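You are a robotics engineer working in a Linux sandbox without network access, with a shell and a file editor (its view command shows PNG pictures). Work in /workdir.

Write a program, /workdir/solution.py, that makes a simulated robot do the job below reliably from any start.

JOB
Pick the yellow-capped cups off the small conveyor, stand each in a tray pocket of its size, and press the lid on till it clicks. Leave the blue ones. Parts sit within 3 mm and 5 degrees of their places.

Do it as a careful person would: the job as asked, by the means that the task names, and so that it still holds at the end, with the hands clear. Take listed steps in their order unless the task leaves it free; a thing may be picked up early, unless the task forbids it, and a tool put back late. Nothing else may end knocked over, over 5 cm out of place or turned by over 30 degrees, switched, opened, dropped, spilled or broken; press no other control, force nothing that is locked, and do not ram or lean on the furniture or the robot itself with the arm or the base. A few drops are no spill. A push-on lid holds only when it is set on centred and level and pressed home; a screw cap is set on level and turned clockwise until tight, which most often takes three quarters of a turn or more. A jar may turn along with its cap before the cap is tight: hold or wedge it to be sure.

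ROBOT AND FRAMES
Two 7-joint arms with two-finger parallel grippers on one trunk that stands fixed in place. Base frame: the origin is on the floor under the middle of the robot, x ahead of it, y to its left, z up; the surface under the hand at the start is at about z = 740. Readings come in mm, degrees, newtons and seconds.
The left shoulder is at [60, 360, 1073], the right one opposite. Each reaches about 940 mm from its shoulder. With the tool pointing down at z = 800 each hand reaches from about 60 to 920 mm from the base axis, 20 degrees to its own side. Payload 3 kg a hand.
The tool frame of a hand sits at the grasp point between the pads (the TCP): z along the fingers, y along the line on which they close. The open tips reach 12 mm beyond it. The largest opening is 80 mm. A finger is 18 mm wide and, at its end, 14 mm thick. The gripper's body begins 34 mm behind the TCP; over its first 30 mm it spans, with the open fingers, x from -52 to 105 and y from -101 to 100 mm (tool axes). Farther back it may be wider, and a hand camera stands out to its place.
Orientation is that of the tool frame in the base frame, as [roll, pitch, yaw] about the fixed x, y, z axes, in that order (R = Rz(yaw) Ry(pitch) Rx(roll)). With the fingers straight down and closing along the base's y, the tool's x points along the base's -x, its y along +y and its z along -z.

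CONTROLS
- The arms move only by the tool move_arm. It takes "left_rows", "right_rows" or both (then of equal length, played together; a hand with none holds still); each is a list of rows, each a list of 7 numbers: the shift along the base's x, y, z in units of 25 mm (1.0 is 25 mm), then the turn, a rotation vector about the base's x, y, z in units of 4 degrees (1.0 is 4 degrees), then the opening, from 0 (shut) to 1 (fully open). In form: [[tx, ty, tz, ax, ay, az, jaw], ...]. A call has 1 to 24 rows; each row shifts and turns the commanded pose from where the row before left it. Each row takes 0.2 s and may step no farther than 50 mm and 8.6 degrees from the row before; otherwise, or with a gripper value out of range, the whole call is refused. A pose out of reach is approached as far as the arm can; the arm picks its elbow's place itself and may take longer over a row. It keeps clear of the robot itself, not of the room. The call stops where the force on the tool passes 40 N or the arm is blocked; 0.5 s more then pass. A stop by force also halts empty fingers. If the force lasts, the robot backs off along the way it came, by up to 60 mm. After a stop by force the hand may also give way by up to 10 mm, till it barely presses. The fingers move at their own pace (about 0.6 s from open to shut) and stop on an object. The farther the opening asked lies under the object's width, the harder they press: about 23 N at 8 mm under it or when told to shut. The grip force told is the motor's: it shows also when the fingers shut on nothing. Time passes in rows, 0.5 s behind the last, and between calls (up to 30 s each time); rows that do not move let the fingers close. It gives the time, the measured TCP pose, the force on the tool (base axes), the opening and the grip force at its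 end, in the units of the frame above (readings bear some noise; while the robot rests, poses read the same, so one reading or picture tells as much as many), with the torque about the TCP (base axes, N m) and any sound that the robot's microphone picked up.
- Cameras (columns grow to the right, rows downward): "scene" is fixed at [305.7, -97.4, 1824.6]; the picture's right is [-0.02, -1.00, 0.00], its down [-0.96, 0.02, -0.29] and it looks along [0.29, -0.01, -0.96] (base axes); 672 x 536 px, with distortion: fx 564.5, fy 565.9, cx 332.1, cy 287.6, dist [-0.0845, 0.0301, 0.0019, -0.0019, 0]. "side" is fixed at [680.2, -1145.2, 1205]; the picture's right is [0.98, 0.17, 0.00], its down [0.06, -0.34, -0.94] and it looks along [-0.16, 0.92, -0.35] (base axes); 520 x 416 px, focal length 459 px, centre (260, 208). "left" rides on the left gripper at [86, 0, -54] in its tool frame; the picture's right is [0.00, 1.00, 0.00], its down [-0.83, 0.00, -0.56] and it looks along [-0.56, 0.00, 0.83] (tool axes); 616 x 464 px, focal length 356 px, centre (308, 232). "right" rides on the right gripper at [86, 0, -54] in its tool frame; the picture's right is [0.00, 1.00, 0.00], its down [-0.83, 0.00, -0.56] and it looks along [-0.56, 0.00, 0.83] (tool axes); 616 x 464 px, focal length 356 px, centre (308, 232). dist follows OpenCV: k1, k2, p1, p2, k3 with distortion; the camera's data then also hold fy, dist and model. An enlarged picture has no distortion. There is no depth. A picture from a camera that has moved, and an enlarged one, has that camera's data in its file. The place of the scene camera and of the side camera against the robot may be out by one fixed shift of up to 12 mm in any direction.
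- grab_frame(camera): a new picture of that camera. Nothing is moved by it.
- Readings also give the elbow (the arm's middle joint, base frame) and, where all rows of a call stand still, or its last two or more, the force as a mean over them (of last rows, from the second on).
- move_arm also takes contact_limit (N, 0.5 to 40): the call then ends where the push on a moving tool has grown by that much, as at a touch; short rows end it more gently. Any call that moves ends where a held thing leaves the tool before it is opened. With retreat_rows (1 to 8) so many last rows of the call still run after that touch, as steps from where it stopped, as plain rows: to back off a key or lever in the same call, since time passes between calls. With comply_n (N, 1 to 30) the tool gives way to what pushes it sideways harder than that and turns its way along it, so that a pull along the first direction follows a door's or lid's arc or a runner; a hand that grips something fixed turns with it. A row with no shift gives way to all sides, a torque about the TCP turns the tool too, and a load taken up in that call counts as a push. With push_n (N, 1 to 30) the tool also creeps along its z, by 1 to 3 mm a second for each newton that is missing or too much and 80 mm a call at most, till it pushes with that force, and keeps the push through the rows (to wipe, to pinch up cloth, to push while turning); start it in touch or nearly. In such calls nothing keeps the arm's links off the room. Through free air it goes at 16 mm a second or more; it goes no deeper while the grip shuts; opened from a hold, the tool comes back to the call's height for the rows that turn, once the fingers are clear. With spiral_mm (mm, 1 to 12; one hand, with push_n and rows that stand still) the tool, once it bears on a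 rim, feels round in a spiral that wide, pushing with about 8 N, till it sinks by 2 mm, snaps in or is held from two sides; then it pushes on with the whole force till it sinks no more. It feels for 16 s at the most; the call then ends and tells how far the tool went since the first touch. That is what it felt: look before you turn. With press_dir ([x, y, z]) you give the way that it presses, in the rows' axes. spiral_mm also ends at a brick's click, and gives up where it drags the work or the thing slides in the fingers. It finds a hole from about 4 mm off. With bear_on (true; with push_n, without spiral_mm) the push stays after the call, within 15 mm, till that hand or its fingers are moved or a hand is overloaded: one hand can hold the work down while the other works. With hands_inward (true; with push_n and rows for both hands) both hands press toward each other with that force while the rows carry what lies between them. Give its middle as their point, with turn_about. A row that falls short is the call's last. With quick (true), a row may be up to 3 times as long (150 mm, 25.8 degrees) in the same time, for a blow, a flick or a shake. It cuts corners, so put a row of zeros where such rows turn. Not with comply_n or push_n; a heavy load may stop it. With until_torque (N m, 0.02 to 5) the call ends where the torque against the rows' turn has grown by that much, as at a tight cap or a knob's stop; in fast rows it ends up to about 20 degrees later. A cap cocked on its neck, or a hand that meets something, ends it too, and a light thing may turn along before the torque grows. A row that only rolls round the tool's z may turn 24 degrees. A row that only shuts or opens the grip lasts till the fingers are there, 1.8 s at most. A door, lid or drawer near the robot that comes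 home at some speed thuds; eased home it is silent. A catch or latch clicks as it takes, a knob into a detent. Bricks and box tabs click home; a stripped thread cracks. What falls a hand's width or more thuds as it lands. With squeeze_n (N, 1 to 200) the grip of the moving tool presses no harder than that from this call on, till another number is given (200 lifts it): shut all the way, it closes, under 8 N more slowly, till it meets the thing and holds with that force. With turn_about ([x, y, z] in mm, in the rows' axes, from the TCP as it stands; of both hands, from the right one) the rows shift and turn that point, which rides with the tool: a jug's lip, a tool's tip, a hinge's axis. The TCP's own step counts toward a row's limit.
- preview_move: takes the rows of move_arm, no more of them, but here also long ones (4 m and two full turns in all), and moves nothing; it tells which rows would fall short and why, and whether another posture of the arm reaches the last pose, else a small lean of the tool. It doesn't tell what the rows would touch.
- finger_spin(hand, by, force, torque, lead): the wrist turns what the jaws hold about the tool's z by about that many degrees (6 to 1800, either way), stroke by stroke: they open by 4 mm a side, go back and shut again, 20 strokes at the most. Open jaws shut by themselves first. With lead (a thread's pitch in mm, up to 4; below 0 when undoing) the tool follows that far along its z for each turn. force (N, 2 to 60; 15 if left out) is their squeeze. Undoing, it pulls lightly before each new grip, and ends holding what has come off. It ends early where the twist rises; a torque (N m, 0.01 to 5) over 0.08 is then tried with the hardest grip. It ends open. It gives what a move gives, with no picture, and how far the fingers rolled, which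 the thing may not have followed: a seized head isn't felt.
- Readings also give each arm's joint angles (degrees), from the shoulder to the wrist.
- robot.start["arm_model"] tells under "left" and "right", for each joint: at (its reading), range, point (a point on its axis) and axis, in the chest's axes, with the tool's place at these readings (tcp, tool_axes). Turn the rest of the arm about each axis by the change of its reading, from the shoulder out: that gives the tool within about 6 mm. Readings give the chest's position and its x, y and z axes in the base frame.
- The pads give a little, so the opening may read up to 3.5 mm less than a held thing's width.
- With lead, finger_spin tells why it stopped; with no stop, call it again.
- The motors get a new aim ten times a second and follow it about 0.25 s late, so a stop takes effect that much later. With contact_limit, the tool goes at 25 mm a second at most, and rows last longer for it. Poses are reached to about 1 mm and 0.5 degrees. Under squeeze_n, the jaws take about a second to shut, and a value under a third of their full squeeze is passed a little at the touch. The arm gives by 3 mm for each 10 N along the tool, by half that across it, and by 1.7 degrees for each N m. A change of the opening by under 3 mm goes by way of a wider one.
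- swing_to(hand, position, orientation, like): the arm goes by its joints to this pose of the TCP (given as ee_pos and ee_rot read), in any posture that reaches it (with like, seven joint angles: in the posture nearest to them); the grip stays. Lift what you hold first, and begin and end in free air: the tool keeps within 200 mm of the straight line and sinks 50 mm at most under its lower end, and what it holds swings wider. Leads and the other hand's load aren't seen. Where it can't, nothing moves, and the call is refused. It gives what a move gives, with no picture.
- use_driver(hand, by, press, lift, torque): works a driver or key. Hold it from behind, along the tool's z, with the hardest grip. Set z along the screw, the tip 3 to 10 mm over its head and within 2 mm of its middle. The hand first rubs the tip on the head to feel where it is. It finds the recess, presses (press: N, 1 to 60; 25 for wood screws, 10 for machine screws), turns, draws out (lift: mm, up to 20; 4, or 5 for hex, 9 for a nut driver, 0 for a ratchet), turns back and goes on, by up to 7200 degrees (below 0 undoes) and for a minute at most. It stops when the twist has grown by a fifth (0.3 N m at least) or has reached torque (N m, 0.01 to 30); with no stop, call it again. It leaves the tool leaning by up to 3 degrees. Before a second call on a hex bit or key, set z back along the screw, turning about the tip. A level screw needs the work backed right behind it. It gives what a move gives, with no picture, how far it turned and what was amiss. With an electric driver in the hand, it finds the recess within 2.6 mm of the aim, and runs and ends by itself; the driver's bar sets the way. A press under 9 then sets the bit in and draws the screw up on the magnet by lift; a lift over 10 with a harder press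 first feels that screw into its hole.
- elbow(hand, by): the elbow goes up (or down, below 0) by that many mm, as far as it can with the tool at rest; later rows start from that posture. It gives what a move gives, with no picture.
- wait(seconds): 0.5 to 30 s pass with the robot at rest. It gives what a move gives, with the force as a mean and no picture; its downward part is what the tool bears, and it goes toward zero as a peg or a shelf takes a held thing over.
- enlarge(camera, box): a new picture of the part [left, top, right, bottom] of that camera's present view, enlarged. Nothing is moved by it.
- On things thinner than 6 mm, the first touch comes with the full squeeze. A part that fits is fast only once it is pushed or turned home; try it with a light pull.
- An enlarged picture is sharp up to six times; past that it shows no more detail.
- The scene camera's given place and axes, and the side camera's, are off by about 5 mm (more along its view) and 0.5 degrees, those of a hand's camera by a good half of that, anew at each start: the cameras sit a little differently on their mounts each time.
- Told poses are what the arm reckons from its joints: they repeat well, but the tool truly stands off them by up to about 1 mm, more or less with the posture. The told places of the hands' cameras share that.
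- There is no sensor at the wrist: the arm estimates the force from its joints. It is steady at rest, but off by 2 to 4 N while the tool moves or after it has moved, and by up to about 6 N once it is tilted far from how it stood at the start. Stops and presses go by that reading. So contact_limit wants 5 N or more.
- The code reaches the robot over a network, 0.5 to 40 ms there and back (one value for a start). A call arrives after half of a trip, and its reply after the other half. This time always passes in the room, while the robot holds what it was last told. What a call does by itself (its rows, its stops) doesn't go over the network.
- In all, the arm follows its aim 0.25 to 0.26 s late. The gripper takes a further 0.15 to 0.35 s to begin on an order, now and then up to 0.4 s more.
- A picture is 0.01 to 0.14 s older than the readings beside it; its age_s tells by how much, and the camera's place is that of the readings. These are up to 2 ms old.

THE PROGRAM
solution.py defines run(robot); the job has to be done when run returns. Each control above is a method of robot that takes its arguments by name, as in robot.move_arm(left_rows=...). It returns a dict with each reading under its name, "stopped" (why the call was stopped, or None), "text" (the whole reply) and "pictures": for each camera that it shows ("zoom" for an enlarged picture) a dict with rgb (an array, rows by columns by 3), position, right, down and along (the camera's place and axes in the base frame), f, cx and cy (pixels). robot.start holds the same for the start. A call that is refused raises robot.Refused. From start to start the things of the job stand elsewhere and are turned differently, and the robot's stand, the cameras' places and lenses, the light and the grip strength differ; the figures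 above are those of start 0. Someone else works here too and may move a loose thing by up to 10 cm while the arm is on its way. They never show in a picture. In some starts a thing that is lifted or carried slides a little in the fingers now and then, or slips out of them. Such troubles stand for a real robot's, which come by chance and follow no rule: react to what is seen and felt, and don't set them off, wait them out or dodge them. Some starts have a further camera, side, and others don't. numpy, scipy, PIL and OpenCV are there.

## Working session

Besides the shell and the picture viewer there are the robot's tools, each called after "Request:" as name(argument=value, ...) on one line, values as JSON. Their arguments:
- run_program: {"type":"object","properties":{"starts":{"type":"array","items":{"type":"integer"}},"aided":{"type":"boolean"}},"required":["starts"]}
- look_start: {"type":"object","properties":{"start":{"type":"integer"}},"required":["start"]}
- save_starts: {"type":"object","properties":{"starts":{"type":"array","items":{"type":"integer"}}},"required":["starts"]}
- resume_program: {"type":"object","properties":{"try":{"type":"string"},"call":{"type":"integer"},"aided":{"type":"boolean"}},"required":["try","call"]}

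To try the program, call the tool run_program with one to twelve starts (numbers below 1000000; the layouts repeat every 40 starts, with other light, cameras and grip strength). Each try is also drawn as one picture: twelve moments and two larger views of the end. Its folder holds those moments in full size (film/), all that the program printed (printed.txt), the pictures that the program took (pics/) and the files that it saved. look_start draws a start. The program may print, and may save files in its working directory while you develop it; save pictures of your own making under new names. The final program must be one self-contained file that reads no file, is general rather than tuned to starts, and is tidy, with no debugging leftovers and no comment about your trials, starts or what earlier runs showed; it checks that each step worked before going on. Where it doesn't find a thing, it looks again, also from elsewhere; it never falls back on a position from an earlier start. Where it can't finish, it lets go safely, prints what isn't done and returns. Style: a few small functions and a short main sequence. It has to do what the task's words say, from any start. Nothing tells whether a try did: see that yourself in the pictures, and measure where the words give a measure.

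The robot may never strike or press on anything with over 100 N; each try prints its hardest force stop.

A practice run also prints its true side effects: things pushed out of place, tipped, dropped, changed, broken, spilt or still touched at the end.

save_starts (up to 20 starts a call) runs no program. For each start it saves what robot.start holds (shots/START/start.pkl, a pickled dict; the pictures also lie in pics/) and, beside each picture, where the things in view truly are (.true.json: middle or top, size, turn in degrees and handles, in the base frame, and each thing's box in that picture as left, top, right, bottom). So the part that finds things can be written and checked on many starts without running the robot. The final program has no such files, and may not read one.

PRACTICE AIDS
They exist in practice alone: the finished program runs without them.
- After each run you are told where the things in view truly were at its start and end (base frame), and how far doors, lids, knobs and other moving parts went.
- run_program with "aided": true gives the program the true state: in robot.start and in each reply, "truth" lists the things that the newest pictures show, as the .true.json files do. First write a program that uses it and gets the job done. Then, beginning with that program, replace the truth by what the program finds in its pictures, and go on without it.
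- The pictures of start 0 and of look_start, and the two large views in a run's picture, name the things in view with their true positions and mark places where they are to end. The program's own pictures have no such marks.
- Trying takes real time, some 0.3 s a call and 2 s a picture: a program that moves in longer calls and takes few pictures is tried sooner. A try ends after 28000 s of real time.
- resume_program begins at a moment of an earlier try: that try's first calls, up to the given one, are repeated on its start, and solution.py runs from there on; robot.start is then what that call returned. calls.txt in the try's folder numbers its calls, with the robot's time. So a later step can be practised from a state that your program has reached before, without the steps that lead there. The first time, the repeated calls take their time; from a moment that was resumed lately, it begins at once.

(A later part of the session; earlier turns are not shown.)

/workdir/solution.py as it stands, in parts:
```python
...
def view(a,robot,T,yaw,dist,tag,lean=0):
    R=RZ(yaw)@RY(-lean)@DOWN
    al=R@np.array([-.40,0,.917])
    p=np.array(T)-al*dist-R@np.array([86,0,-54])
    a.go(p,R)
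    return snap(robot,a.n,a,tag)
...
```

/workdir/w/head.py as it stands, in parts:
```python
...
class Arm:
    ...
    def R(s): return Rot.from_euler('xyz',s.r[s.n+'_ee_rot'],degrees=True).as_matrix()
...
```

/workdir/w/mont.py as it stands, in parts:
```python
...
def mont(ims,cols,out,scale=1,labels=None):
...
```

View /workdir/w/m1.png

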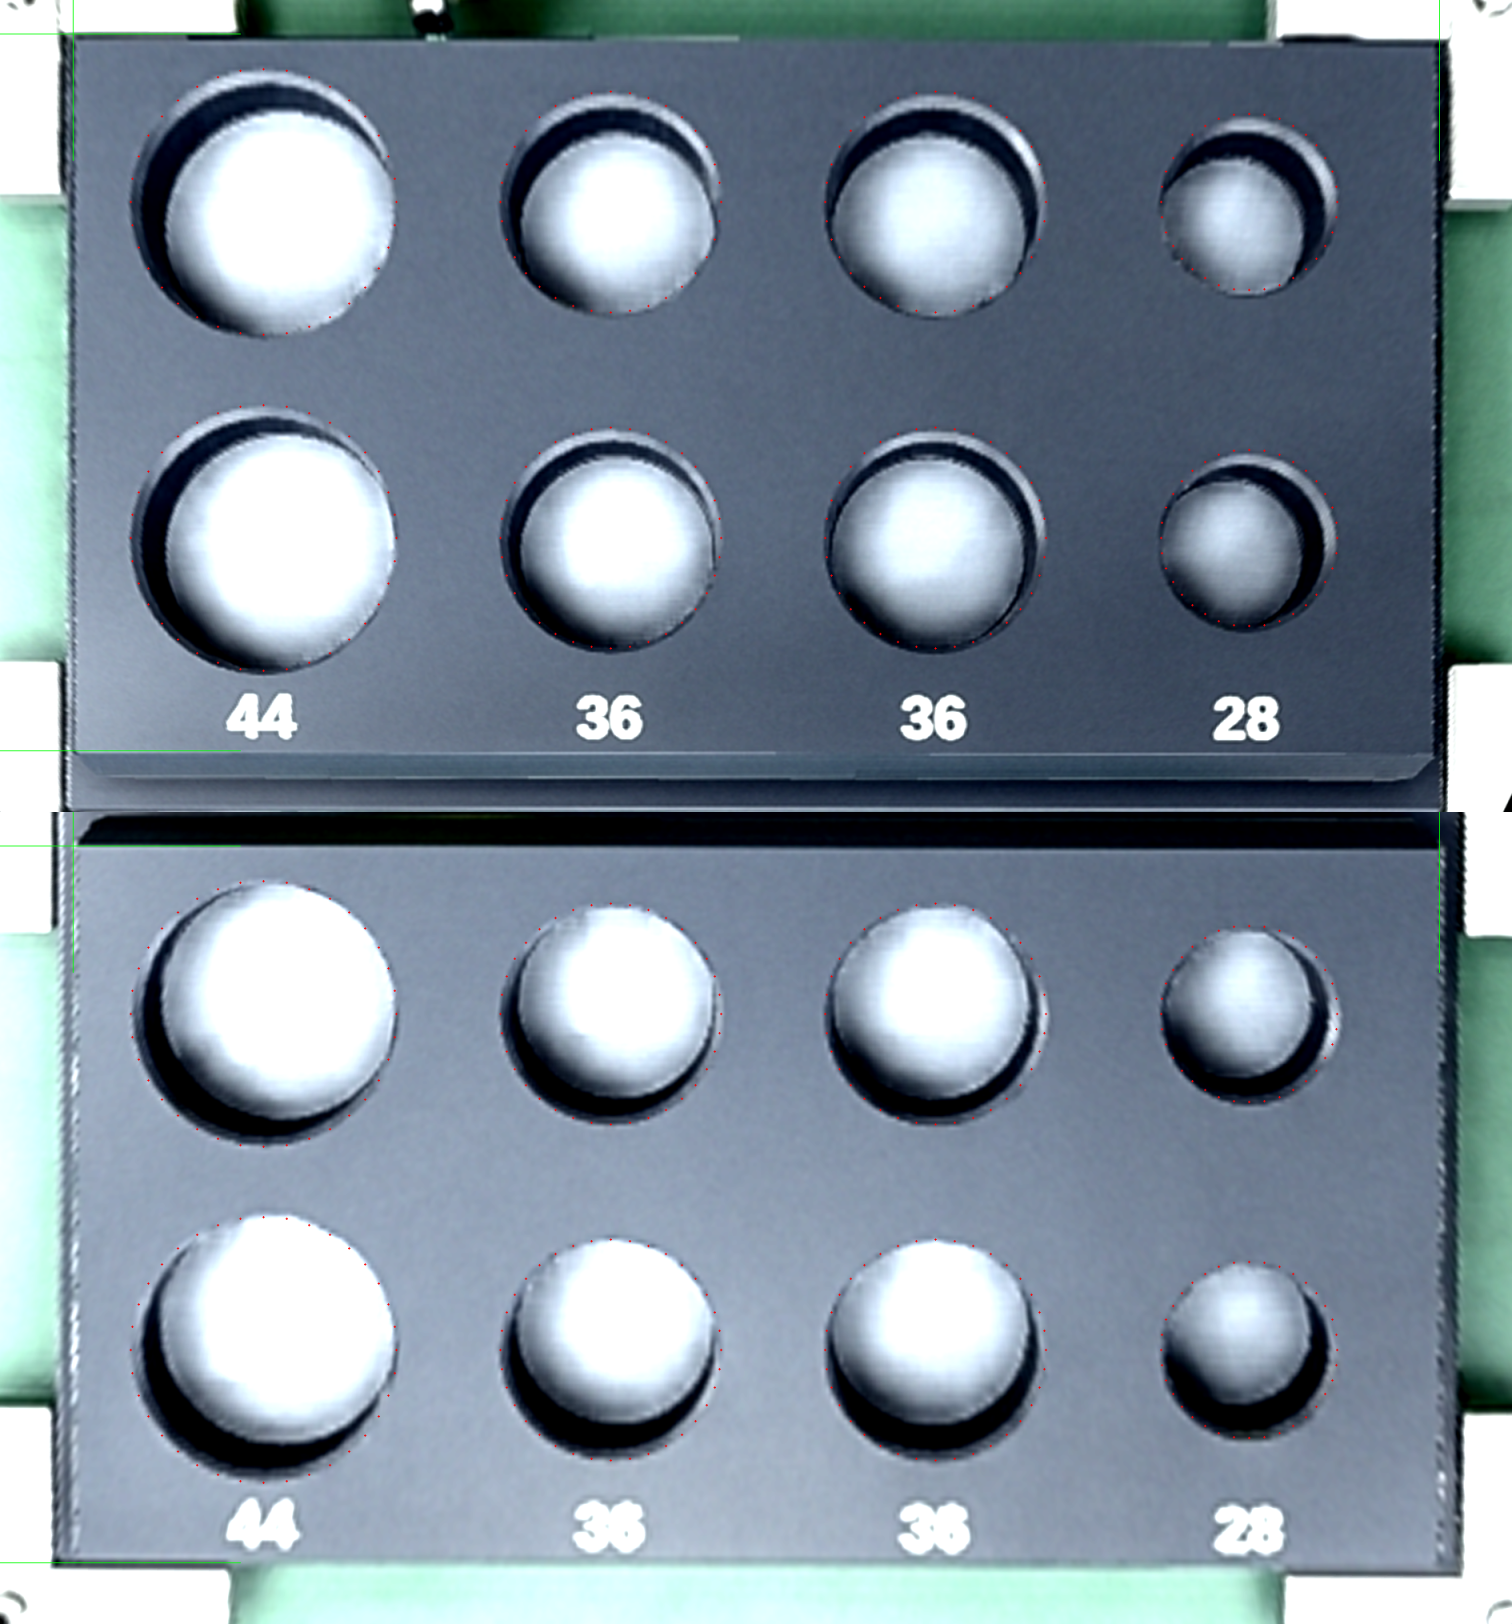

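```bash
cd /workdir; cat > w/p1.py <<'E'
from dataclasses import dataclass
import cv2
import numpy as np
from scipy import ndimage
from scipy.optimize import least_squares
from scipy.spatial.transform import Rotation

UP=np.array([0.,0,1])
CAP = np.array([[0.31, 0.37], [0.34, 0.40], [0.77, 0.40], [0.80, 0.38]])
def unit(v): return v/(np.linalg.norm(v,axis=-1,keepdims=True)+1e-12)

class View:
    def __init__(self, picture, opening, mount=np.zeros(6)):
        self.rgb = picture["rgb"].astype(np.float32)
        self.f, self.centre = picture["f"], np.array([picture["cx"], picture["cy"]]) - 0.5
        self.told = picture["position"], np.column_stack([picture[k] for k in ("right", "down", "along")])
        self.opening=opening
        self.white=np.log(cv2.GaussianBlur(self.rgb,(0,0),0.8).min(axis=2)+15)
        self.remount(mount)
    def remount(self, mount):
        eye, axes = self.told
        self.eye = eye + axes @ mount[:3]
        self.axes = axes @ Rotation.from_rotvec(mount[3:], degrees=True).as_matrix()
    def pixels(self, points):
        local = (points - self.eye) @ self.axes
        return self.centre + self.f * local[..., :2] / np.maximum(local[..., 2:], 1)
    def rays(self, pixels):
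        flat = (pixels - self.centre) / self.f
        return unit(flat @ self.axes[:, :2].T + self.axes[:, 2])
    def sample(self, image, points):
        u, v = np.moveaxis(self.pixels(points), -1, 0)
        return ndimage.map_coordinates(image, [v, u], order=1, mode="nearest")
    def shows(self, pixels, fingers=True):
        x, y = np.moveaxis((pixels - self.centre) / self.f, -1, 0)
        inside = np.all((pixels > 2) & (pixels < np.array(self.rgb.shape[1::-1]) - 3), axis=-1)
        return inside & ~(fingers & (y > 0.24) & (abs(x) > self.opening / 210 - 0.06))

def outlines(view, colour):
    r, g, b = cv2.split(cv2.GaussianBlur(cv2.resize(view.rgb, None, fx=2, fy=2), (0, 0), 1.2))
    tint = np.minimum(r, g) - b - abs(r - g) / 2 if colour == "yellow" else b - r - np.maximum(g - b, 0)
    core = cv2.morphologyEx(np.uint8(tint > 0.42 * np.maximum(g, b) + 15), cv2.MORPH_OPEN, np.ones((3, 3)))
    near = np.ones((11, 11))
    mask = cv2.dilate(core, near) & (tint > cv2.dilate(tint, near) / 2)
    found, _ = cv2.findContours(mask, cv2.RETR_EXTERNAL, cv2.CHAIN_APPROX_NONE)
    return [c[:, 0] / 2 - 0.25 for c in found if cv2.contourArea(c) > 300]

def tangent_planes(view, outline, seen):
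    rays = view.rays(outline)
    middle = unit(rays.mean(axis=0))
    across = unit(np.cross(view.axes[:, 1], middle))
    angles = np.radians(np.arange(0, 360, 6))[:, None]
    ways = np.cos(angles) * across + np.sin(angles) * np.cross(middle, across)
    spread = rays @ ways.T / (rays @ middle)[:, None]
    return unit(ways - spread.max(axis=0)[:, None] * middle)[seen[spread.argmax(axis=0)]]

def cone(axis, spread, count):
    """Evenly spread directions within an angle of the axis."""
    k = np.arange(count)
    z = 1 - (1 - np.cos(np.radians(spread))) * k / count
    ring = np.sqrt(1 - z * z)
    return Rotation.align_vectors([axis], [UP])[0].apply(np.c_[ring * np.cos(2.39996 * k), ring * np.sin(2.39996 * k), z])

LAM=1.0
def fit_cup(view, planes, axis=UP, spread=125):
    """unit-size"""
    weight = np.ones(len(planes))
    for spread, count, gap in ((spread, 2000, 0.04), (8, 300, 0.025), (2.5, 150, 0.015), (1, 50, 0.015)):
        axes = cone(axis, spread, count)
        along = axes @ planes.T
        reach = np.max([h * along + r * np.sqrt(1 - along ** 2) for h, r in CAP], axis=0)
        feet = -(reach * weight) @ np.linalg.pinv(planes * weight[:, None]).T
        miss = feet @ planes.T + reach
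        radial = unit(planes - along[..., None] * axes[:, None])
        rim = feet[:, None] + 0.5 * radial
        top = (feet + 1.2 * axes)[:, None]
        def contrast(light, dark):
            light, dark = (view.sample(view.white, view.eye + 36 * p) for p in (light, dark))
            return light-dark
        c=contrast(rim - gap * planes, rim + gap * planes)
        skirt = np.mean(c/(abs(c)+0.2) * (np.sum(rim * planes, axis=2) > gap), axis=1)
        c=contrast(top + (0.065+gap) * radial, top + (0.065-gap) * radial)
        bore = np.mean(np.clip(c,-1,1), axis=1) * (np.sum(unit(top[:, 0]) * axes, axis=1) < -0.3)
        misfit = np.mean(np.log1p((miss / 0.015) ** 2), axis=1)
        best = np.argmax(skirt + 0.3 * bore - LAM*misfit)
        axis, weight = axes[best], 1 / np.sqrt(1 + (miss[best] / 0.008) ** 2)
    return feet[best], axis, misfit[best], skirt[best], bore[best], miss[best]
E
cat > w/draw.py <<'E'
import cv2,numpy as np
def circ(view,foot,axis,D,h,r):
    a=np.cross(axis,[.3,.5,.1]);a/=np.linalg.norm(a);b=np.cross(axis,a);t=np.linspace(0,2*np.pi,40)[:,None]
    return view.pixels(foot+D*(h*axis+r*(np.cos(t)*a+np.sin(t)*b)))
def crop(view,foot,axis,D,outline=None,S=220,txt=()):
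    c=view.pixels(foot+.55*D*axis); half=view.f*D*.95/((foot+.55*D*axis-view.eye)@view.axes[:,2]); k=S/2/half
    M=np.array([[k,0,S/2-k*c[0]],[0,k,S/2-k*c[1]]])
    im=cv2.warpAffine(view.rgb[...,::-1].astype(np.uint8),M,(S,S),flags=cv2.INTER_CUBIC)
    for h,r in((0,.5),(.34,.4),(.77,.4),(1.2,.065)):
        for p in circ(view,foot,axis,D,h,r)@M[:,:2].T+M[:,2]:
            if 0<=p[0]<S-1 and 0<=p[1]<S-1: im[int(p[1]+.5),int(p[0]+.5)]=(0,0,255)
    if outline is not None:
        for p in outline[::3]@M[:,:2].T+M[:,2]:
            if 0<=p[0]<S-1 and 0<=p[1]<S-1: im[int(p[1]+.5),int(p[0]+.5)]=(255,0,255)
    for i,t in enumerate(txt): cv2.putText(im,t,(2,12+13*i),0,.4,(255,255,0),1)
    return im
E
cat > w/t.py <<'E'
import sys,pickle,time; sys.path.insert(0,'w')
from p1 import *
from draw import *; from mont import mont
np.set_printoptions(precision=2,suppress=True,linewidth=160)
M=np.array([-1.3,-2.9,-0.29,-0.4,0.05,0.19])
ims=[]
for run in('005','006'):
  L=pickle.load(open(f'runs/{run}_start0/log.pkl','rb'))
  for i,l in enumerate(L):
    if l['cam']!='right' or 'z' in l['tag'] or 'lid' in l['tag']: continue
    v=View(l['pic'],l['r']['right_opening'],M)
    for col in('yellow','blue'):
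      for o in outlines(v,col):
        pl=tangent_planes(v,o,v.shows(o,'held' not in l['tag']))
        if len(pl)<36: continue
        t0=time.time();f,a,mis,sk,bo,miss=fit_cup(v,pl);dt=time.time()-t0
        T=[t for t in l['truth'] if col in t['name']]
        if not T: continue
        t=min(T,key=lambda t:np.linalg.norm(v.pixels(np.array(t['centre']))-o.mean(0)))
        D=t['size'][0]; foot=v.eye+f*D; e=foot+.6*D*a-t['centre']
        print(run,i,l['tag'],col,D,len(pl),'dist %.0f'%np.linalg.norm(f*D),'err',e,'tilt %.1f/%d'%(np.degrees(np.arccos(a[2])),t['tilt']),'mis %.2f sk %.2f bo %.2f %.2fs'%(mis,sk,bo,dt))
        ims.append(crop(v,foot,a,D,o,txt=[f'{i} {l["tag"]}','%.0f'%np.degrees(np.arccos(a[2]))]))
mont(ims,9,'w/m1.png')
E
python3 w/t.py
```

```text
005 6 above53 yellow 36.0 60 dist 687 err [ 446.71  -20.64 -211.2 ] tilt 90.0/0 mis 0.36 sk 0.20 bo 0.05 0.06s
005 6 above53 yellow 36.0 43 dist 698 err [ 447.35   52.31 -213.66] tilt 19.1/0 mis 0.17 sk 0.22 bo 0.04 0.04s
005 6 above53 yellow 44.0 60 dist 848 err [ 559.48   52.59 -372.48] tilt 56.2/0 mis 0.36 sk 0.21 bo 0.06 0.06s
005 6 above53 yellow 36.0 60 dist 702 err [ 407.24   47.37 -277.61] tilt 76.9/0 mis 0.31 sk 0.21 bo 0.04 0.05s
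005 6 above53 yellow 36.0 60 dist 220 err [ 3.53  1.29 -4.18] tilt 1.3/0 mis 0.15 sk 0.27 bo 0.94 0.06s
005 6 above53 yellow 44.0 60 dist 192 err [ 2.17 -1.1  -4.01] tilt 1.2/0 mis 0.12 sk 0.32 bo 0.98 0.06s
005 6 above53 blue 44.0 60 dist 219 err [ 1.86 -3.11 -2.98] tilt 1.4/0 mis 0.14 sk 0.36 bo 0.96 0.07s
005 6 above53 blue 28.0 60 dist 238 err [ 1.79  2.12 -3.2 ] tilt 0.4/0 mis 0.15 sk 0.27 bo 0.72 0.08s
005 8 at53 yellow 44.0 60 dist 124 err [ 0.78 -1.33 -0.82] tilt 2.4/0 mis 0.24 sk 0.43 bo 0.23 0.09s
005 9 held53 yellow 36.0 60 dist 1078 err [ 599.9   556.78 -343.93] tilt 9.6/0 mis 0.87 sk 0.21 bo -0.01 0.07s
005 9 held53 yellow 36.0 60 dist 891 err [ 492.27  394.39 -281.99] tilt 17.1/0 mis 0.74 sk 0.21 bo 0.00 0.06s
005 9 held53 yellow 36.0 60 dist 1139 err [ 689.09  456.65 -444.81] tilt 11.4/0 mis 0.79 sk 0.18 bo -0.01 0.06s
005 9 held53 yellow 36.0 60 dist 949 err [ 473.18  492.28 -310.91] tilt 23.7/0 mis 0.85 sk 0.21 bo -0.01 0.06s
005 9 held53 yellow 36.0 60 dist 895 err [ 459.14  411.89 -314.96] tilt 18.2/0 mis 0.75 sk 0.25 bo -0.01 0.06s
005 9 held53 yellow 36.0 60 dist 608 err [ 331.45  100.7  -225.41] tilt 50.1/0 mis 1.79 sk 0.05 bo -0.00 0.05s
005 9 held53 yellow 36.0 60 dist 1095 err [ 612.72  457.65 -460.12] tilt 10.4/0 mis 0.89 sk 0.24 bo 0.01 0.06s
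005 9 held53 yellow 44.0 60 dist 123 err [ 0.75 -1.17 -2.1 ] tilt 6.1/0 mis 0.71 sk 0.37 bo 0.00 0.06s
005 9 held53 yellow 36.0 60 dist 219 err [ 3.54  1.49 -4.34] tilt 1.7/0 mis 0.17 sk 0.29 bo 0.95 0.06s
005 9 held53 blue 28.0 60 dist 288 err [92.38 38.3  21.46] tilt 29.2/0 mis 1.80 sk 0.14 bo 0.00 0.06s
005 9 held53 blue 44.0 60 dist 217 err [ 1.71 -2.87 -3.21] tilt 1.3/0 mis 0.16 sk 0.36 bo 0.97 0.06s
005 9 held53 blue 28.0 60 dist 237 err [ 1.8   2.11 -3.1 ] tilt 0.0/0 mis 0.20 sk 0.30 bo 0.72 0.07s
005 11 above33 yellow 36.0 44 dist 215 err [ 3.21 -2.46 -3.11] tilt 1.6/0 mis 0.20 sk 0.32 bo 0.90 0.05s
005 11 above33 yellow 28.0 60 dist 184 err [ 2.81 -1.35 -6.1 ] tilt 1.5/0 mis 0.17 sk 0.21 bo 0.78 0.06s
005 13 at33 yellow 28.0 60 dist 117 err [ 0.47 -1.35 -1.29] tilt 1.7/0 mis 0.16 sk 0.39 bo 0.99 0.06s
005 14 held33 yellow 28.0 60 dist 115 err [-0.25 -1.81 -0.29] tilt 4.5/0 mis 0.56 sk 0.41 bo 0.92 0.06s
005 14 held33 yellow 36.0 60 dist 216 err [ 4.18 -2.81 -4.47] tilt 6.3/0 mis 0.39 sk 0.34 bo -0.02 0.06s
005 16 above43 yellow 36.0 45 dist 639 err [ 415.73 -111.14 -210.16] tilt 16.2/0 mis 0.26 sk 0.24 bo 0.08 0.06s
005 16 above43 yellow 36.0 60 dist 618 err [ 403.47  -38.81 -206.84] tilt 37.4/0 mis 0.34 sk 0.23 bo 0.08 0.07s
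005 16 above43 yellow 36.0 60 dist 501 err [ 304.41   31.93 -141.6 ] tilt 38.3/0 mis 0.30 sk 0.19 bo 0.05 0.07s
005 16 above43 yellow 36.0 50 dist 656 err [ 380.84 -114.86 -280.25] tilt 90.4/0 mis 0.26 sk 0.21 bo 0.10 0.06s
005 16 above43 yellow 36.0 60 dist 635 err [ 369.48  -42.81 -274.63] tilt 48.8/0 mis 0.28 sk 0.22 bo 0.05 0.08s
005 16 above43 yellow 36.0 60 dist 514 err [ 276.81   29.41 -196.33] tilt 45.3/0 mis 0.32 sk 0.23 bo 0.05 0.08s
005 16 above43 yellow 36.0 60 dist 890 err [ 515.64  286.84 -431.59] tilt 11.2/0 mis 0.79 sk 0.21 bo 0.01 0.08s
005 16 above43 yellow 36.0 60 dist 188 err [ 2.83 -1.12 -4.2 ] tilt 1.1/0 mis 0.13 sk 0.26 bo 0.96 0.08s
005 16 above43 yellow 44.0 60 dist 185 err [ 0.7  -2.75 -3.52] tilt 1.6/0 mis 0.11 sk 0.36 bo 0.98 0.07s
005 16 above43 blue 28.0 60 dist 191 err [ 1.95  1.03 -4.26] tilt 1.1/0 mis 0.11 sk 0.27 bo 0.75 0.06s
005 18 at43 yellow 36.0 60 dist 472 err [ 334.91   42.69 -143.09] tilt 47.2/0 mis 1.97 sk 0.14 bo -0.00 0.08s
005 18 at43 yellow 36.0 60 dist 87 err [-0.75 -1.73  1.5 ] tilt 97.5/0 mis 0.98 sk 0.17 bo 0.00 0.08s
005 19 held43 yellow 36.0 60 dist 577 err [ 321.29  179.14 -137.93] tilt 72.5/0 mis 0.51 sk 0.01 bo 0.02 0.08s
005 19 held43 yellow 36.0 60 dist 802 err [ 469.52  370.48 -366.63] tilt 17.4/0 mis 0.61 sk 0.20 bo 0.02 0.07s
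005 19 held43 yellow 36.0 60 dist 709 err [ 416.16  269.   -337.24] tilt 7.3/0 mis 0.73 sk 0.18 bo 0.03 0.08s
005 19 held43 yellow 36.0 60 dist 908 err [ 573.96  270.52 -486.52] tilt 18.5/0 mis 0.80 sk 0.15 bo 0.03 0.08s
005 19 held43 yellow 36.0 60 dist 583 err [ 309.98  202.51 -172.95] tilt 90.1/0 mis 0.63 sk 0.12 bo 0.00 0.08s
005 19 held43 yellow 36.0 60 dist 118 err [ 0.05 -1.53 -0.7 ] tilt 5.6/0 mis 0.44 sk 0.33 bo 0.00 0.08s
005 19 held43 yellow 36.0 60 dist 739 err [ 411.22  223.12 -275.79] tilt 11.8/0 mis 0.85 sk 0.23 bo 0.05 0.07s
005 19 held43 yellow 36.0 60 dist 653 err [ 379.7  -113.09 -358.58] tilt 92.0/0 mis 0.35 sk 0.22 bo 0.09 0.08s
005 19 held43 yellow 36.0 60 dist 703 err [ 377.76  283.4  -361.38] tilt 8.6/0 mis 0.83 sk 0.25 bo 0.01 0.08s
005 19 held43 yellow 36.0 60 dist 914 err [ 530.54  295.42 -523.91] tilt 10.6/0 mis 0.98 sk 0.22 bo 0.02 0.07s
005 19 held43 yellow 44.0 60 dist 185 err [ 0.46 -2.73 -3.8 ] tilt 1.4/0 mis 0.10 sk 0.35 bo 0.97 0.08s
005 19 held43 blue 28.0 60 dist 228 err [88.98 41.82 25.6 ] tilt 33.7/0 mis 1.99 sk 0.14 bo 0.00 0.08s
005 19 held43 blue 28.0 60 dist 191 err [ 1.6   0.84 -4.18] tilt 0.3/0 mis 0.12 sk 0.27 bo 0.84 0.08s
006 0 tray0 yellow 36.0 60 dist 918 err [ 539.02  123.16 -175.81] tilt 4.1/0 mis 0.75 sk 0.14 bo -0.00 0.06s
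006 0 tray0 yellow 36.0 60 dist 1211 err [ 812.06  118.08 -314.96] tilt 20.7/0 mis 0.68 sk 0.16 bo -0.00 0.06s
006 0 tray0 yellow 36.0 60 dist 1145 err [ 753.57   43.02 -300.93] tilt 16.0/0 mis 0.82 sk 0.15 bo 0.00 0.06s
006 0 tray0 yellow 36.0 60 dist 891 err [ 503.29  135.76 -196.25] tilt 21.5/0 mis 0.90 sk 0.21 bo -0.00 0.05s
006 0 tray0 yellow 36.0 60 dist 1092 err [ 684.75  120.64 -301.09] tilt 24.6/0 mis 1.03 sk 0.19 bo -0.00 0.07s
006 0 tray0 yellow 36.0 60 dist 1078 err [ 675.9    58.05 -309.52] tilt 26.2/0 mis 1.07 sk 0.20 bo -0.00 0.06s
006 0 tray0 yellow 36.0 60 dist 378 err [13.52 -3.62 -6.95] tilt 2.5/0 mis 0.24 sk 0.21 bo 0.28 0.05s
006 0 tray0 yellow 36.0 60 dist 360 err [10.78  2.28 -5.69] tilt 1.8/0 mis 0.19 sk 0.22 bo 0.35 0.06s
006 0 tray0 yellow 28.0 60 dist 341 err [ 7.08  1.99 -9.7 ] tilt 100.6/97 mis 0.27 sk 0.26 bo 0.17 0.06s
006 0 tray0 blue 28.0 46 dist 365 err [42.61 47.9  38.18] tilt 40.9/0 mis 1.55 sk 0.01 bo -0.00 0.05s
006 0 tray0 blue 28.0 60 dist 360 err [ 9.82 -0.78 -5.69] tilt 1.4/0 mis 0.21 sk 0.23 bo 0.18 0.06s
006 1 tray-60 yellow 44.0 43 dist 373 err [ 7.73 -8.77 -5.57] tilt 4.3/0 mis 0.14 sk 0.36 bo 0.51 0.04s
006 1 tray-60 yellow 28.0 60 dist 300 err [ 3.31 -0.69 -6.87] tilt 100.1/97 mis 0.22 sk 0.27 bo 0.26 0.06s
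006 1 tray-60 blue 44.0 54 dist 429 err [ 4.13 -6.11 -1.96] tilt 3.5/0 mis 0.10 sk 0.16 bo -0.00 0.05s
006 1 tray-60 blue 28.0 36 dist 326 err [ 5.79 -2.67 -4.07] tilt 2.4/0 mis 0.08 sk 0.46 bo 0.34 0.03s
006 2 tray0 yellow 28.0 60 dist 282 err [ 5.36  1.86 -7.2 ] tilt 99.3/97 mis 0.25 sk 0.29 bo 0.26 0.06s
006 2 tray0 blue 28.0 60 dist 309 err [ 9.35 -0.78 -4.67] tilt 1.2/0 mis 0.12 sk 0.26 bo 0.03 0.06s
006 3 tray90 yellow 36.0 45 dist 326 err [ 5.95  6.05 -6.63] tilt 2.9/0 mis 0.19 sk 0.32 bo 0.71 0.04s
006 3 tray90 yellow 28.0 60 dist 332 err [  5.83   9.8  -16.88] tilt 98.5/97 mis 1.13 sk 0.18 bo -0.00 0.05s
006 4 tray180 yellow 28.0 60 dist 268 err [  0.98   2.66 -15.32] tilt 92.9/97 mis 1.11 sk 0.12 bo -0.00 0.06s
006 5 tray90 yellow 36.0 60 dist 1087 err [ 513.9   360.64 -367.46] tilt 20.9/0 mis 0.45 sk 0.23 bo -0.03 0.06s
006 5 tray90 yellow 36.0 60 dist 396 err [ 10.52  12.29 -16.5 ] tilt 6.7/0 mis 0.58 sk 0.21 bo 0.40 0.05s
006 5 tray90 yellow 36.0 46 dist 1312 err [ 685.57  426.75 -542.64] tilt 66.3/0 mis 0.73 sk 0.26 bo -0.00 0.04s
006 5 tray90 yellow 28.0 60 dist 404 err [  5.69  12.06 -22.2 ] tilt 99.4/97 mis 0.92 sk 0.20 bo -0.00 0.05s
006 5 tray90 yellow 36.0 47 dist 344 err [ 6.73  1.7  -9.44] tilt 4.5/0 mis 0.37 sk 0.40 bo 0.57 0.04s
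006 5 tray90 blue 28.0 60 dist 356 err [ 5.11  3.09 -8.4 ] tilt 0.9/0 mis 0.21 sk 0.23 bo 0.37 0.06s
006 6 tray0 yellow 36.0 60 dist 1161 err [ 686.11  149.77 -309.  ] tilt 12.0/0 mis 0.90 sk 0.14 bo -0.00 0.06s
006 6 tray0 yellow 36.0 60 dist 1080 err [ 599.65  154.02 -302.16] tilt 30.2/0 mis 0.90 sk 0.19 bo -0.00 0.05s
006 6 tray0 yellow 36.0 60 dist 445 err [ 19.49  -4.09 -13.52] tilt 4.5/0 mis 0.32 sk 0.20 bo 0.22 0.05s
006 6 tray0 yellow 36.0 60 dist 427 err [ 15.74   3.52 -11.48] tilt 3.4/0 mis 0.27 sk 0.19 bo 0.26 0.05s
006 6 tray0 yellow 28.0 60 dist 412 err [  9.16   2.59 -14.04] tilt 101.5/97 mis 0.38 sk 0.22 bo 0.01 0.05s
006 6 tray0 blue 28.0 60 dist 403 err [33.42 48.08 51.89] tilt 29.5/0 mis 2.03 sk -0.01 bo -0.00 0.06s
006 6 tray0 blue 28.0 60 dist 421 err [ 9.76 -0.41 -7.17] tilt 1.9/0 mis 0.37 sk 0.23 bo 0.12 0.06s
006 7 endR yellow 36.0 60 dist 278 err [ 6.2  -2.48 -8.14] tilt 2.4/0 mis 0.22 sk 0.20 bo 0.67 0.06s
006 7 endR yellow 28.0 60 dist 254 err [  4.75  -0.79 -11.39] tilt 2.0/0 mis 0.17 sk 0.19 bo 0.54 0.05s
006 7 endR blue 44.0 60 dist 294 err [ 1.8   2.96 -3.93] tilt 0.1/0 mis 0.14 sk 0.31 bo 0.99 0.06s
006 8 endR yellow 36.0 60 dist 278 err [ 3.59 -7.24 -8.43] tilt 2.1/0 mis 0.18 sk 0.20 bo 0.68 0.06s
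006 8 endR yellow 28.0 60 dist 254 err [  1.35  -6.51 -11.89] tilt 3.5/0 mis 0.14 sk 0.23 bo 0.30 0.05s
```

View /workdir/w/m1.png

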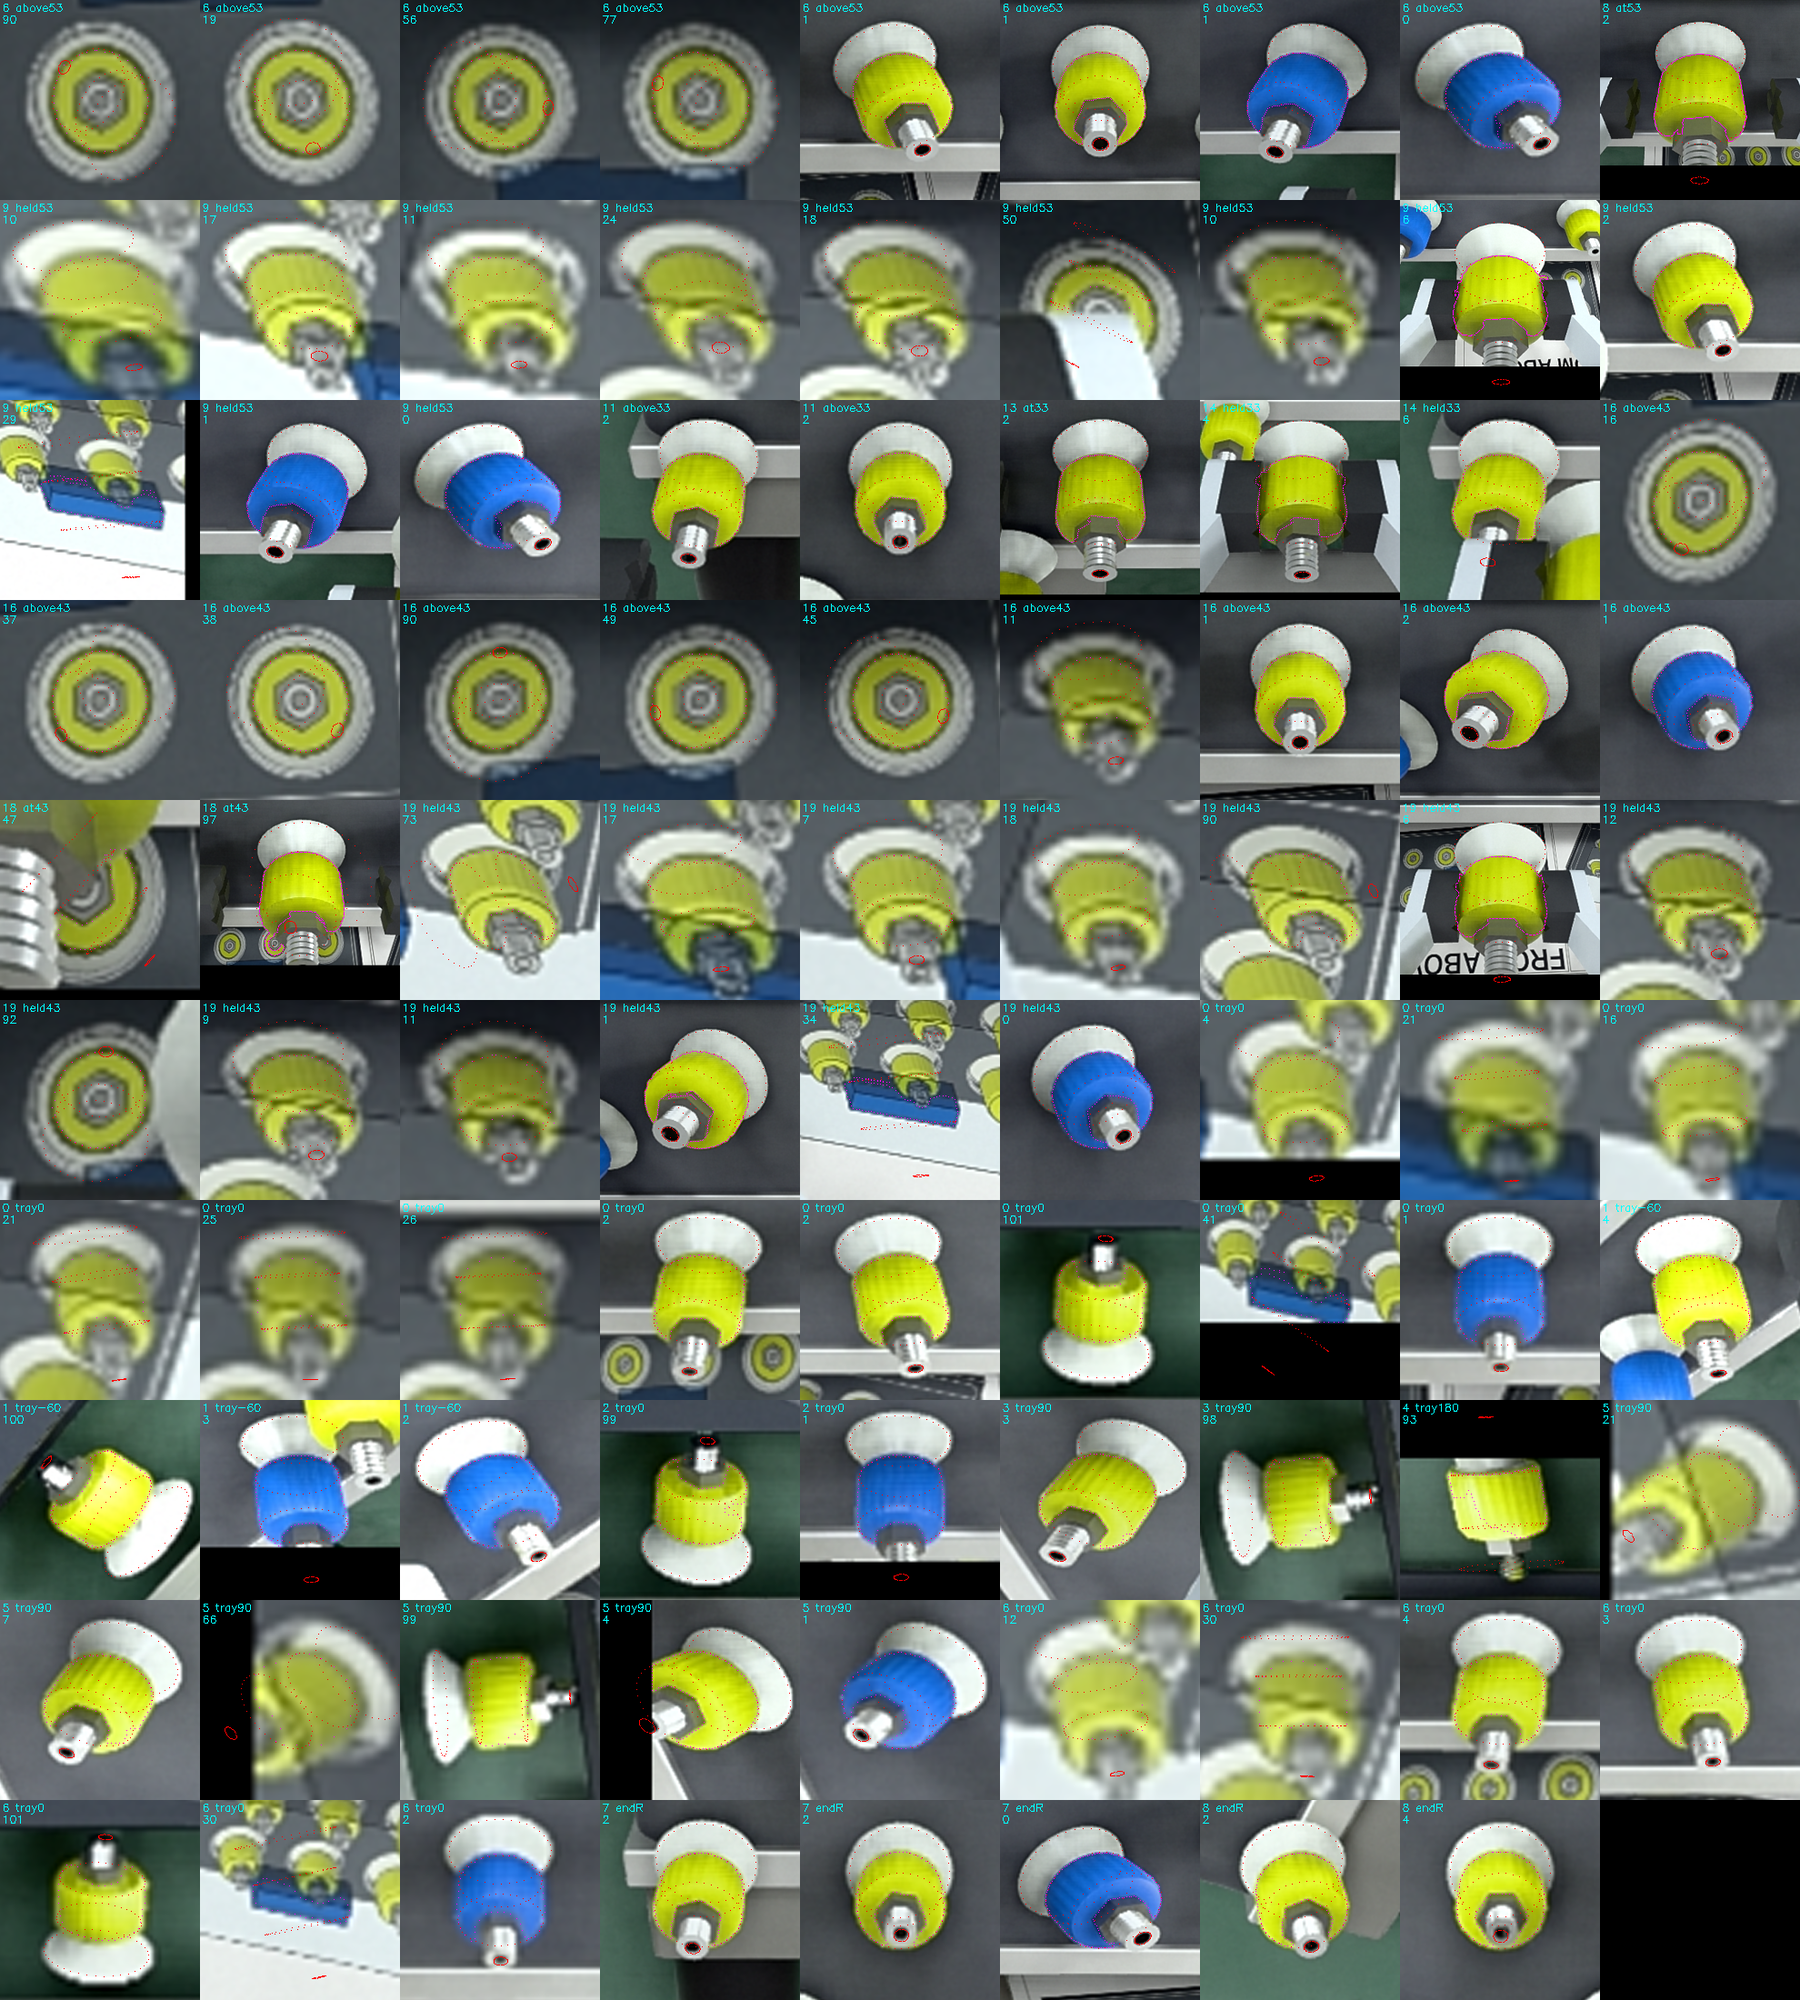

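```bash
cd /workdir; python3 - <<'E'
import re
s=open('w/p1.py').read()
s=s.replace("(tint > cv2.dilate(tint, near) / 2)","(tint > cv2.dilate(tint, near) / 2) & (tint > cv2.dilate(tint, np.ones((81,81))) / 4)")
s=s.replace("spread.max(axis=0)[:, None] * middle","(spread.max(axis=0)[:, None] + 0.4/view.f) * middle")
s=s.replace("[0.80, 0.38]])","[0.80, 0.38],[0.84,0.2]])")
open('w/p1.py','w').write(s)
E
cat > w/t.py <<'E'
import sys,pickle,time; sys.path.insert(0,'w')
import p1
from p1 import *
from draw import *; from mont import mont
np.set_printoptions(precision=2,suppress=True,linewidth=160)
M=np.array([-1.3,-2.9,-0.29,-0.4,0.05,0.19])
L=pickle.load(open(f'runs/005_start0/log.pkl','rb'))
for i,l in enumerate(L):
    if 'held' not in l['tag']: continue
    v=View(l['pic'],l['r']['right_opening'],M)
    o=max(outlines(v,'yellow'),key=len); pl=tangent_planes(v,o,v.shows(o,False))
    f,a,mis,sk,bo,miss=fit_cup(v,pl); D={'53':44,'43':36,'33':28}[l['tag'][-2:]]
    p=np.array(l['r']['right_ee_pos']); R=Rotation.from_euler('xyz',l['r']['right_ee_rot'],degrees=True).as_matrix()
    t=min(l['truth'],key=lambda t:np.linalg.norm(t['centre']-p))
    print(D,(v.eye+f*D-p)@R,a@R,mis,'told cam',(v.told[0]-p)@R, t['centre'],t['tilt'],p)
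# profile from side views
for i,D in((10,44),(20,36),(15,28)):
    l=L[i]; v=View(l['pic'],0); o=max(outlines(v,'yellow'),key=len)
    p=np.array(l['r']['right_ee_pos']); R=Rotation.from_euler('xyz',l['r']['right_ee_rot'],degrees=True).as_matrix()
    d=v.rays(o); P=(v.eye+d*(((p-v.eye)@R[:,0])/(d@R[:,0]))[:,None]-p)@R
    print(D,np.ptp(P[:,1])/D,np.ptp(P[:,2])/D)
im=L[10]['pic']['rgb'][50:350,160:400,::-1]
cv2.imwrite('w/m1.png',cv2.resize((255*(im/255.)**.6).astype(np.uint8),None,fx=2.5,fy=2.5,interpolation=cv2.INTER_CUBIC))
E
python3 w/t.py
```

```text
44 [ 2.22 -0.32 32.66] [-0.1  0.  -1. ] 0.6543011265021407 told cam [ 87.2    0.49 -54.7 ] [778.0, -340.0, 907.0] 0 [ 778.2 -340.9  911.4]
28 [ 2.   -0.75 20.38] [-0.07  0.02 -1.  ] 0.32433097778838316 told cam [ 87.3    0.55 -55.15] [797.0, -556.0, 899.0] 0 [ 797.6 -557.3  902.3]
36 [ 41.24 -53.13  78.42] [-0.01 -0.01 -1.  ] 0.09770983708109826 told cam [ 87.3    0.25 -54.95] [809.0, -275.0, 903.0] 0 [ 809.  -275.9  906.8]
44 0.7837419441426245 0.5408237551575469
36 0.7526934790458433 0.5401158365596933
28 0.6796013252859788 0.5353792253191757
```

View /workdir/w/m1.png

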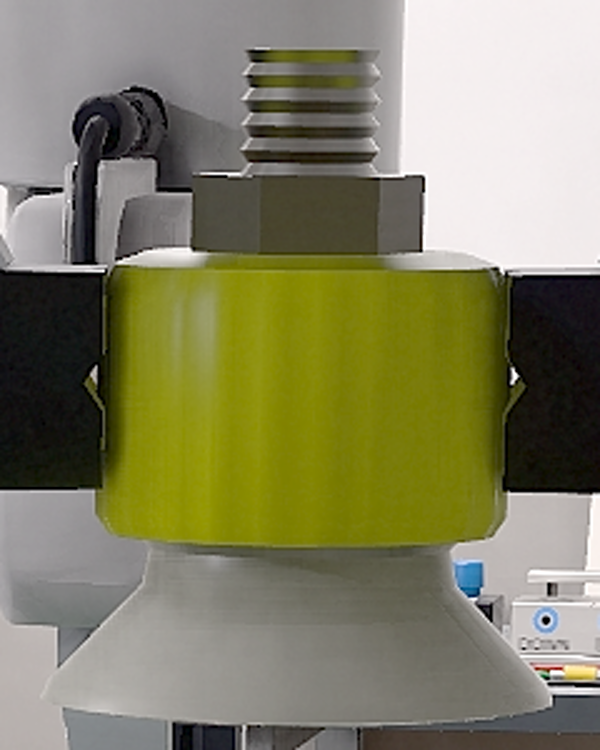

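```bash
cd /workdir; cat > w/t.py <<'E'
import sys,pickle,time; sys.path.insert(0,'w')
import p1
from p1 import *
from draw import *; from mont import mont
np.set_printoptions(precision=2,suppress=True,linewidth=200)
M=np.array([-1.3,-2.9,-0.29,-0.4,0.05,0.19])
L=pickle.load(open(f'runs/005_start0/log.pkl','rb'))
ims=[]
for i,l in enumerate(L):
    if 'held' not in l['tag']: continue
    v=View(l['pic'],l['r']['right_opening'],M)
    o=max(outlines(v,'yellow'),key=lambda o:len(o)*(abs(o[:,0].mean()-308)<30)); pl=tangent_planes(v,o,v.shows(o,False))
    f,a,mis,sk,bo,miss=fit_cup(v,pl); D={'53':44,'43':36,'33':28}[l['tag'][-2:]]
    ims.append(crop(v,v.eye+f*D,a,D,o,S=520))
    print(v.rgb[375,int(o[:,0].min())-4:int(o[:,0].min())+20:2].astype(int).T)
mont(ims,3,'w/m1.png')
E
python3 w/t.py
```

```text
[[ 47  49  47  60  60  89 122 128 148 168 178 183]
 [ 51  53  51  66  68 100 135 142 164 185 198 203]
 [ 53  55  47  24   0   1   9   1   3   1   2   3]]
[[ 51  51  65  68  69  75 109 139 151 159 171 184]
 [ 56  57  72  76  78  85 120 154 168 175 190 204]
 [ 58  56  35   9   0   0   1   2   0   0   1   5]]
[[ 55  59  66  62  70  84 129 141 152 166 179 185]
 [ 59  63  73  70  79  95 143 158 168 183 199 205]
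 [ 62  54  24   3   2   0   7   0   0   0   2   5]]
```

View /workdir/w/m1.png

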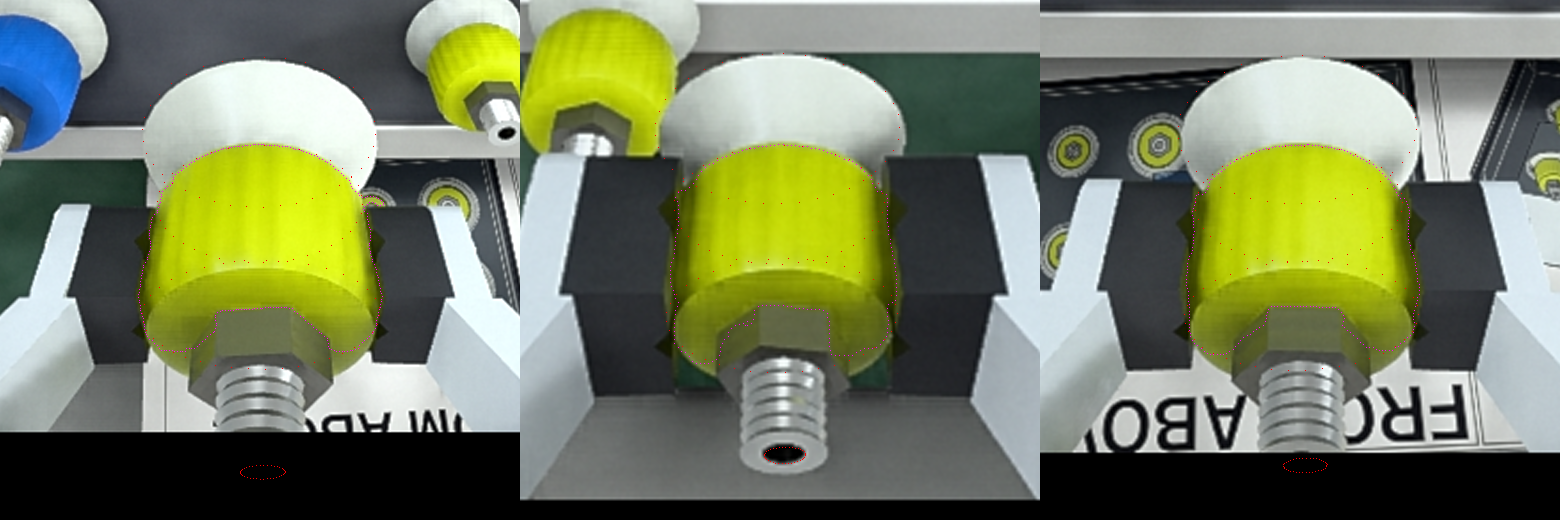

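```bash
cd /workdir; cat w/head.py > solution.py; cat >> solution.py <<'E'
def run(robot):
    np.set_printoptions(precision=1,suppress=True)
    r=robot.start; aim=np.array(r['right_ee_pos']); J=[1]
    def mv(p,n,still=0,tag='',**k):
        nonlocal aim
        d=(np.array(p)-aim)/n/25
        r=robot.move_arm(right_rows=[[*map(float,d),0,0,0,J[0]]]*n+[[0]*6+J]*still,**k); aim=np.array(p,float)
        print(tag,n,still,np.array(r['right_ee_pos'])-aim,r['right_ee_rot'],r['right_wrist_force'],(r['stopped'] or '')[:18],r.get('heard',''))
        return r
    for x,y in((649,-132),(589,-252),(649,-308)):
        mv([780,-340,900],12); mv([x,y,900],6); mv([x,y,800],4); mv([x,y,800],3,tag='still');  mv([x,y,792],4); mv([x,y,789],3,contact_limit=8);mv([x,y,786],3,contact_limit=8);mv([x,y,783],3,contact_limit=8)
    J[0]=.6; mv([779,-340,900],8); mv([779,-340,833],8); J[0]=0; mv(aim,1); mv([779,-340,900],4); mv([649,-132,900],8); mv([649,-132,795],6)
    r=mv([649,-132,775],20,contact_limit=8); print(r['right_ee_pos']); aim[2]=r['right_ee_pos'][2]
    J[0]=.6; mv(aim,1); mv([649,-132,900],6); print([t for t in robot.grab_frame(camera='right')['truth'] if t['centre'][0]<660])
    mv([809,-275,900],8); mv([809,-275,827],8); J[0]=0; mv(aim,1); mv([809,-275,900],4); mv([590.5,-194,900],8); mv([590.5,-194,790],6)
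    r=mv([590.5,-194,770],20,contact_limit=8); print(r['right_ee_pos']); aim[2]=r['right_ee_pos'][2]
    J[0]=.5; mv(aim,1); mv([590.5,-194,900],6); print([t['centre'] for t in robot.grab_frame(camera='right')['truth'] if t['centre'][0]<660])
    mv([788,-144,900],8); mv([788,-144,827],8); J[0]=0; mv(aim,1); r=mv([788,-144,900],4); print(r['right_opening'],[t for t in r['truth'] if t['centre'][2]>880]); mv([592,-248.5,900],8); mv([592,-248.5,790],6)
    r=mv([592,-248.5,770],20,contact_limit=8); print(r['right_ee_pos']); aim[2]=r['right_ee_pos'][2]
    r=robot.move_arm(right_rows=[[0]*7]*4,push_n=8,spiral_mm=5); print(r['right_ee_pos'],r['text'].split('\n')[-2:])
    J[0]=.5; mv(aim,1); mv([592,-248.5,900],6); print([t['centre'] for t in robot.grab_frame(camera='right')['truth'] if t['centre'][0]<660])
E
```

```text
(no output)
```

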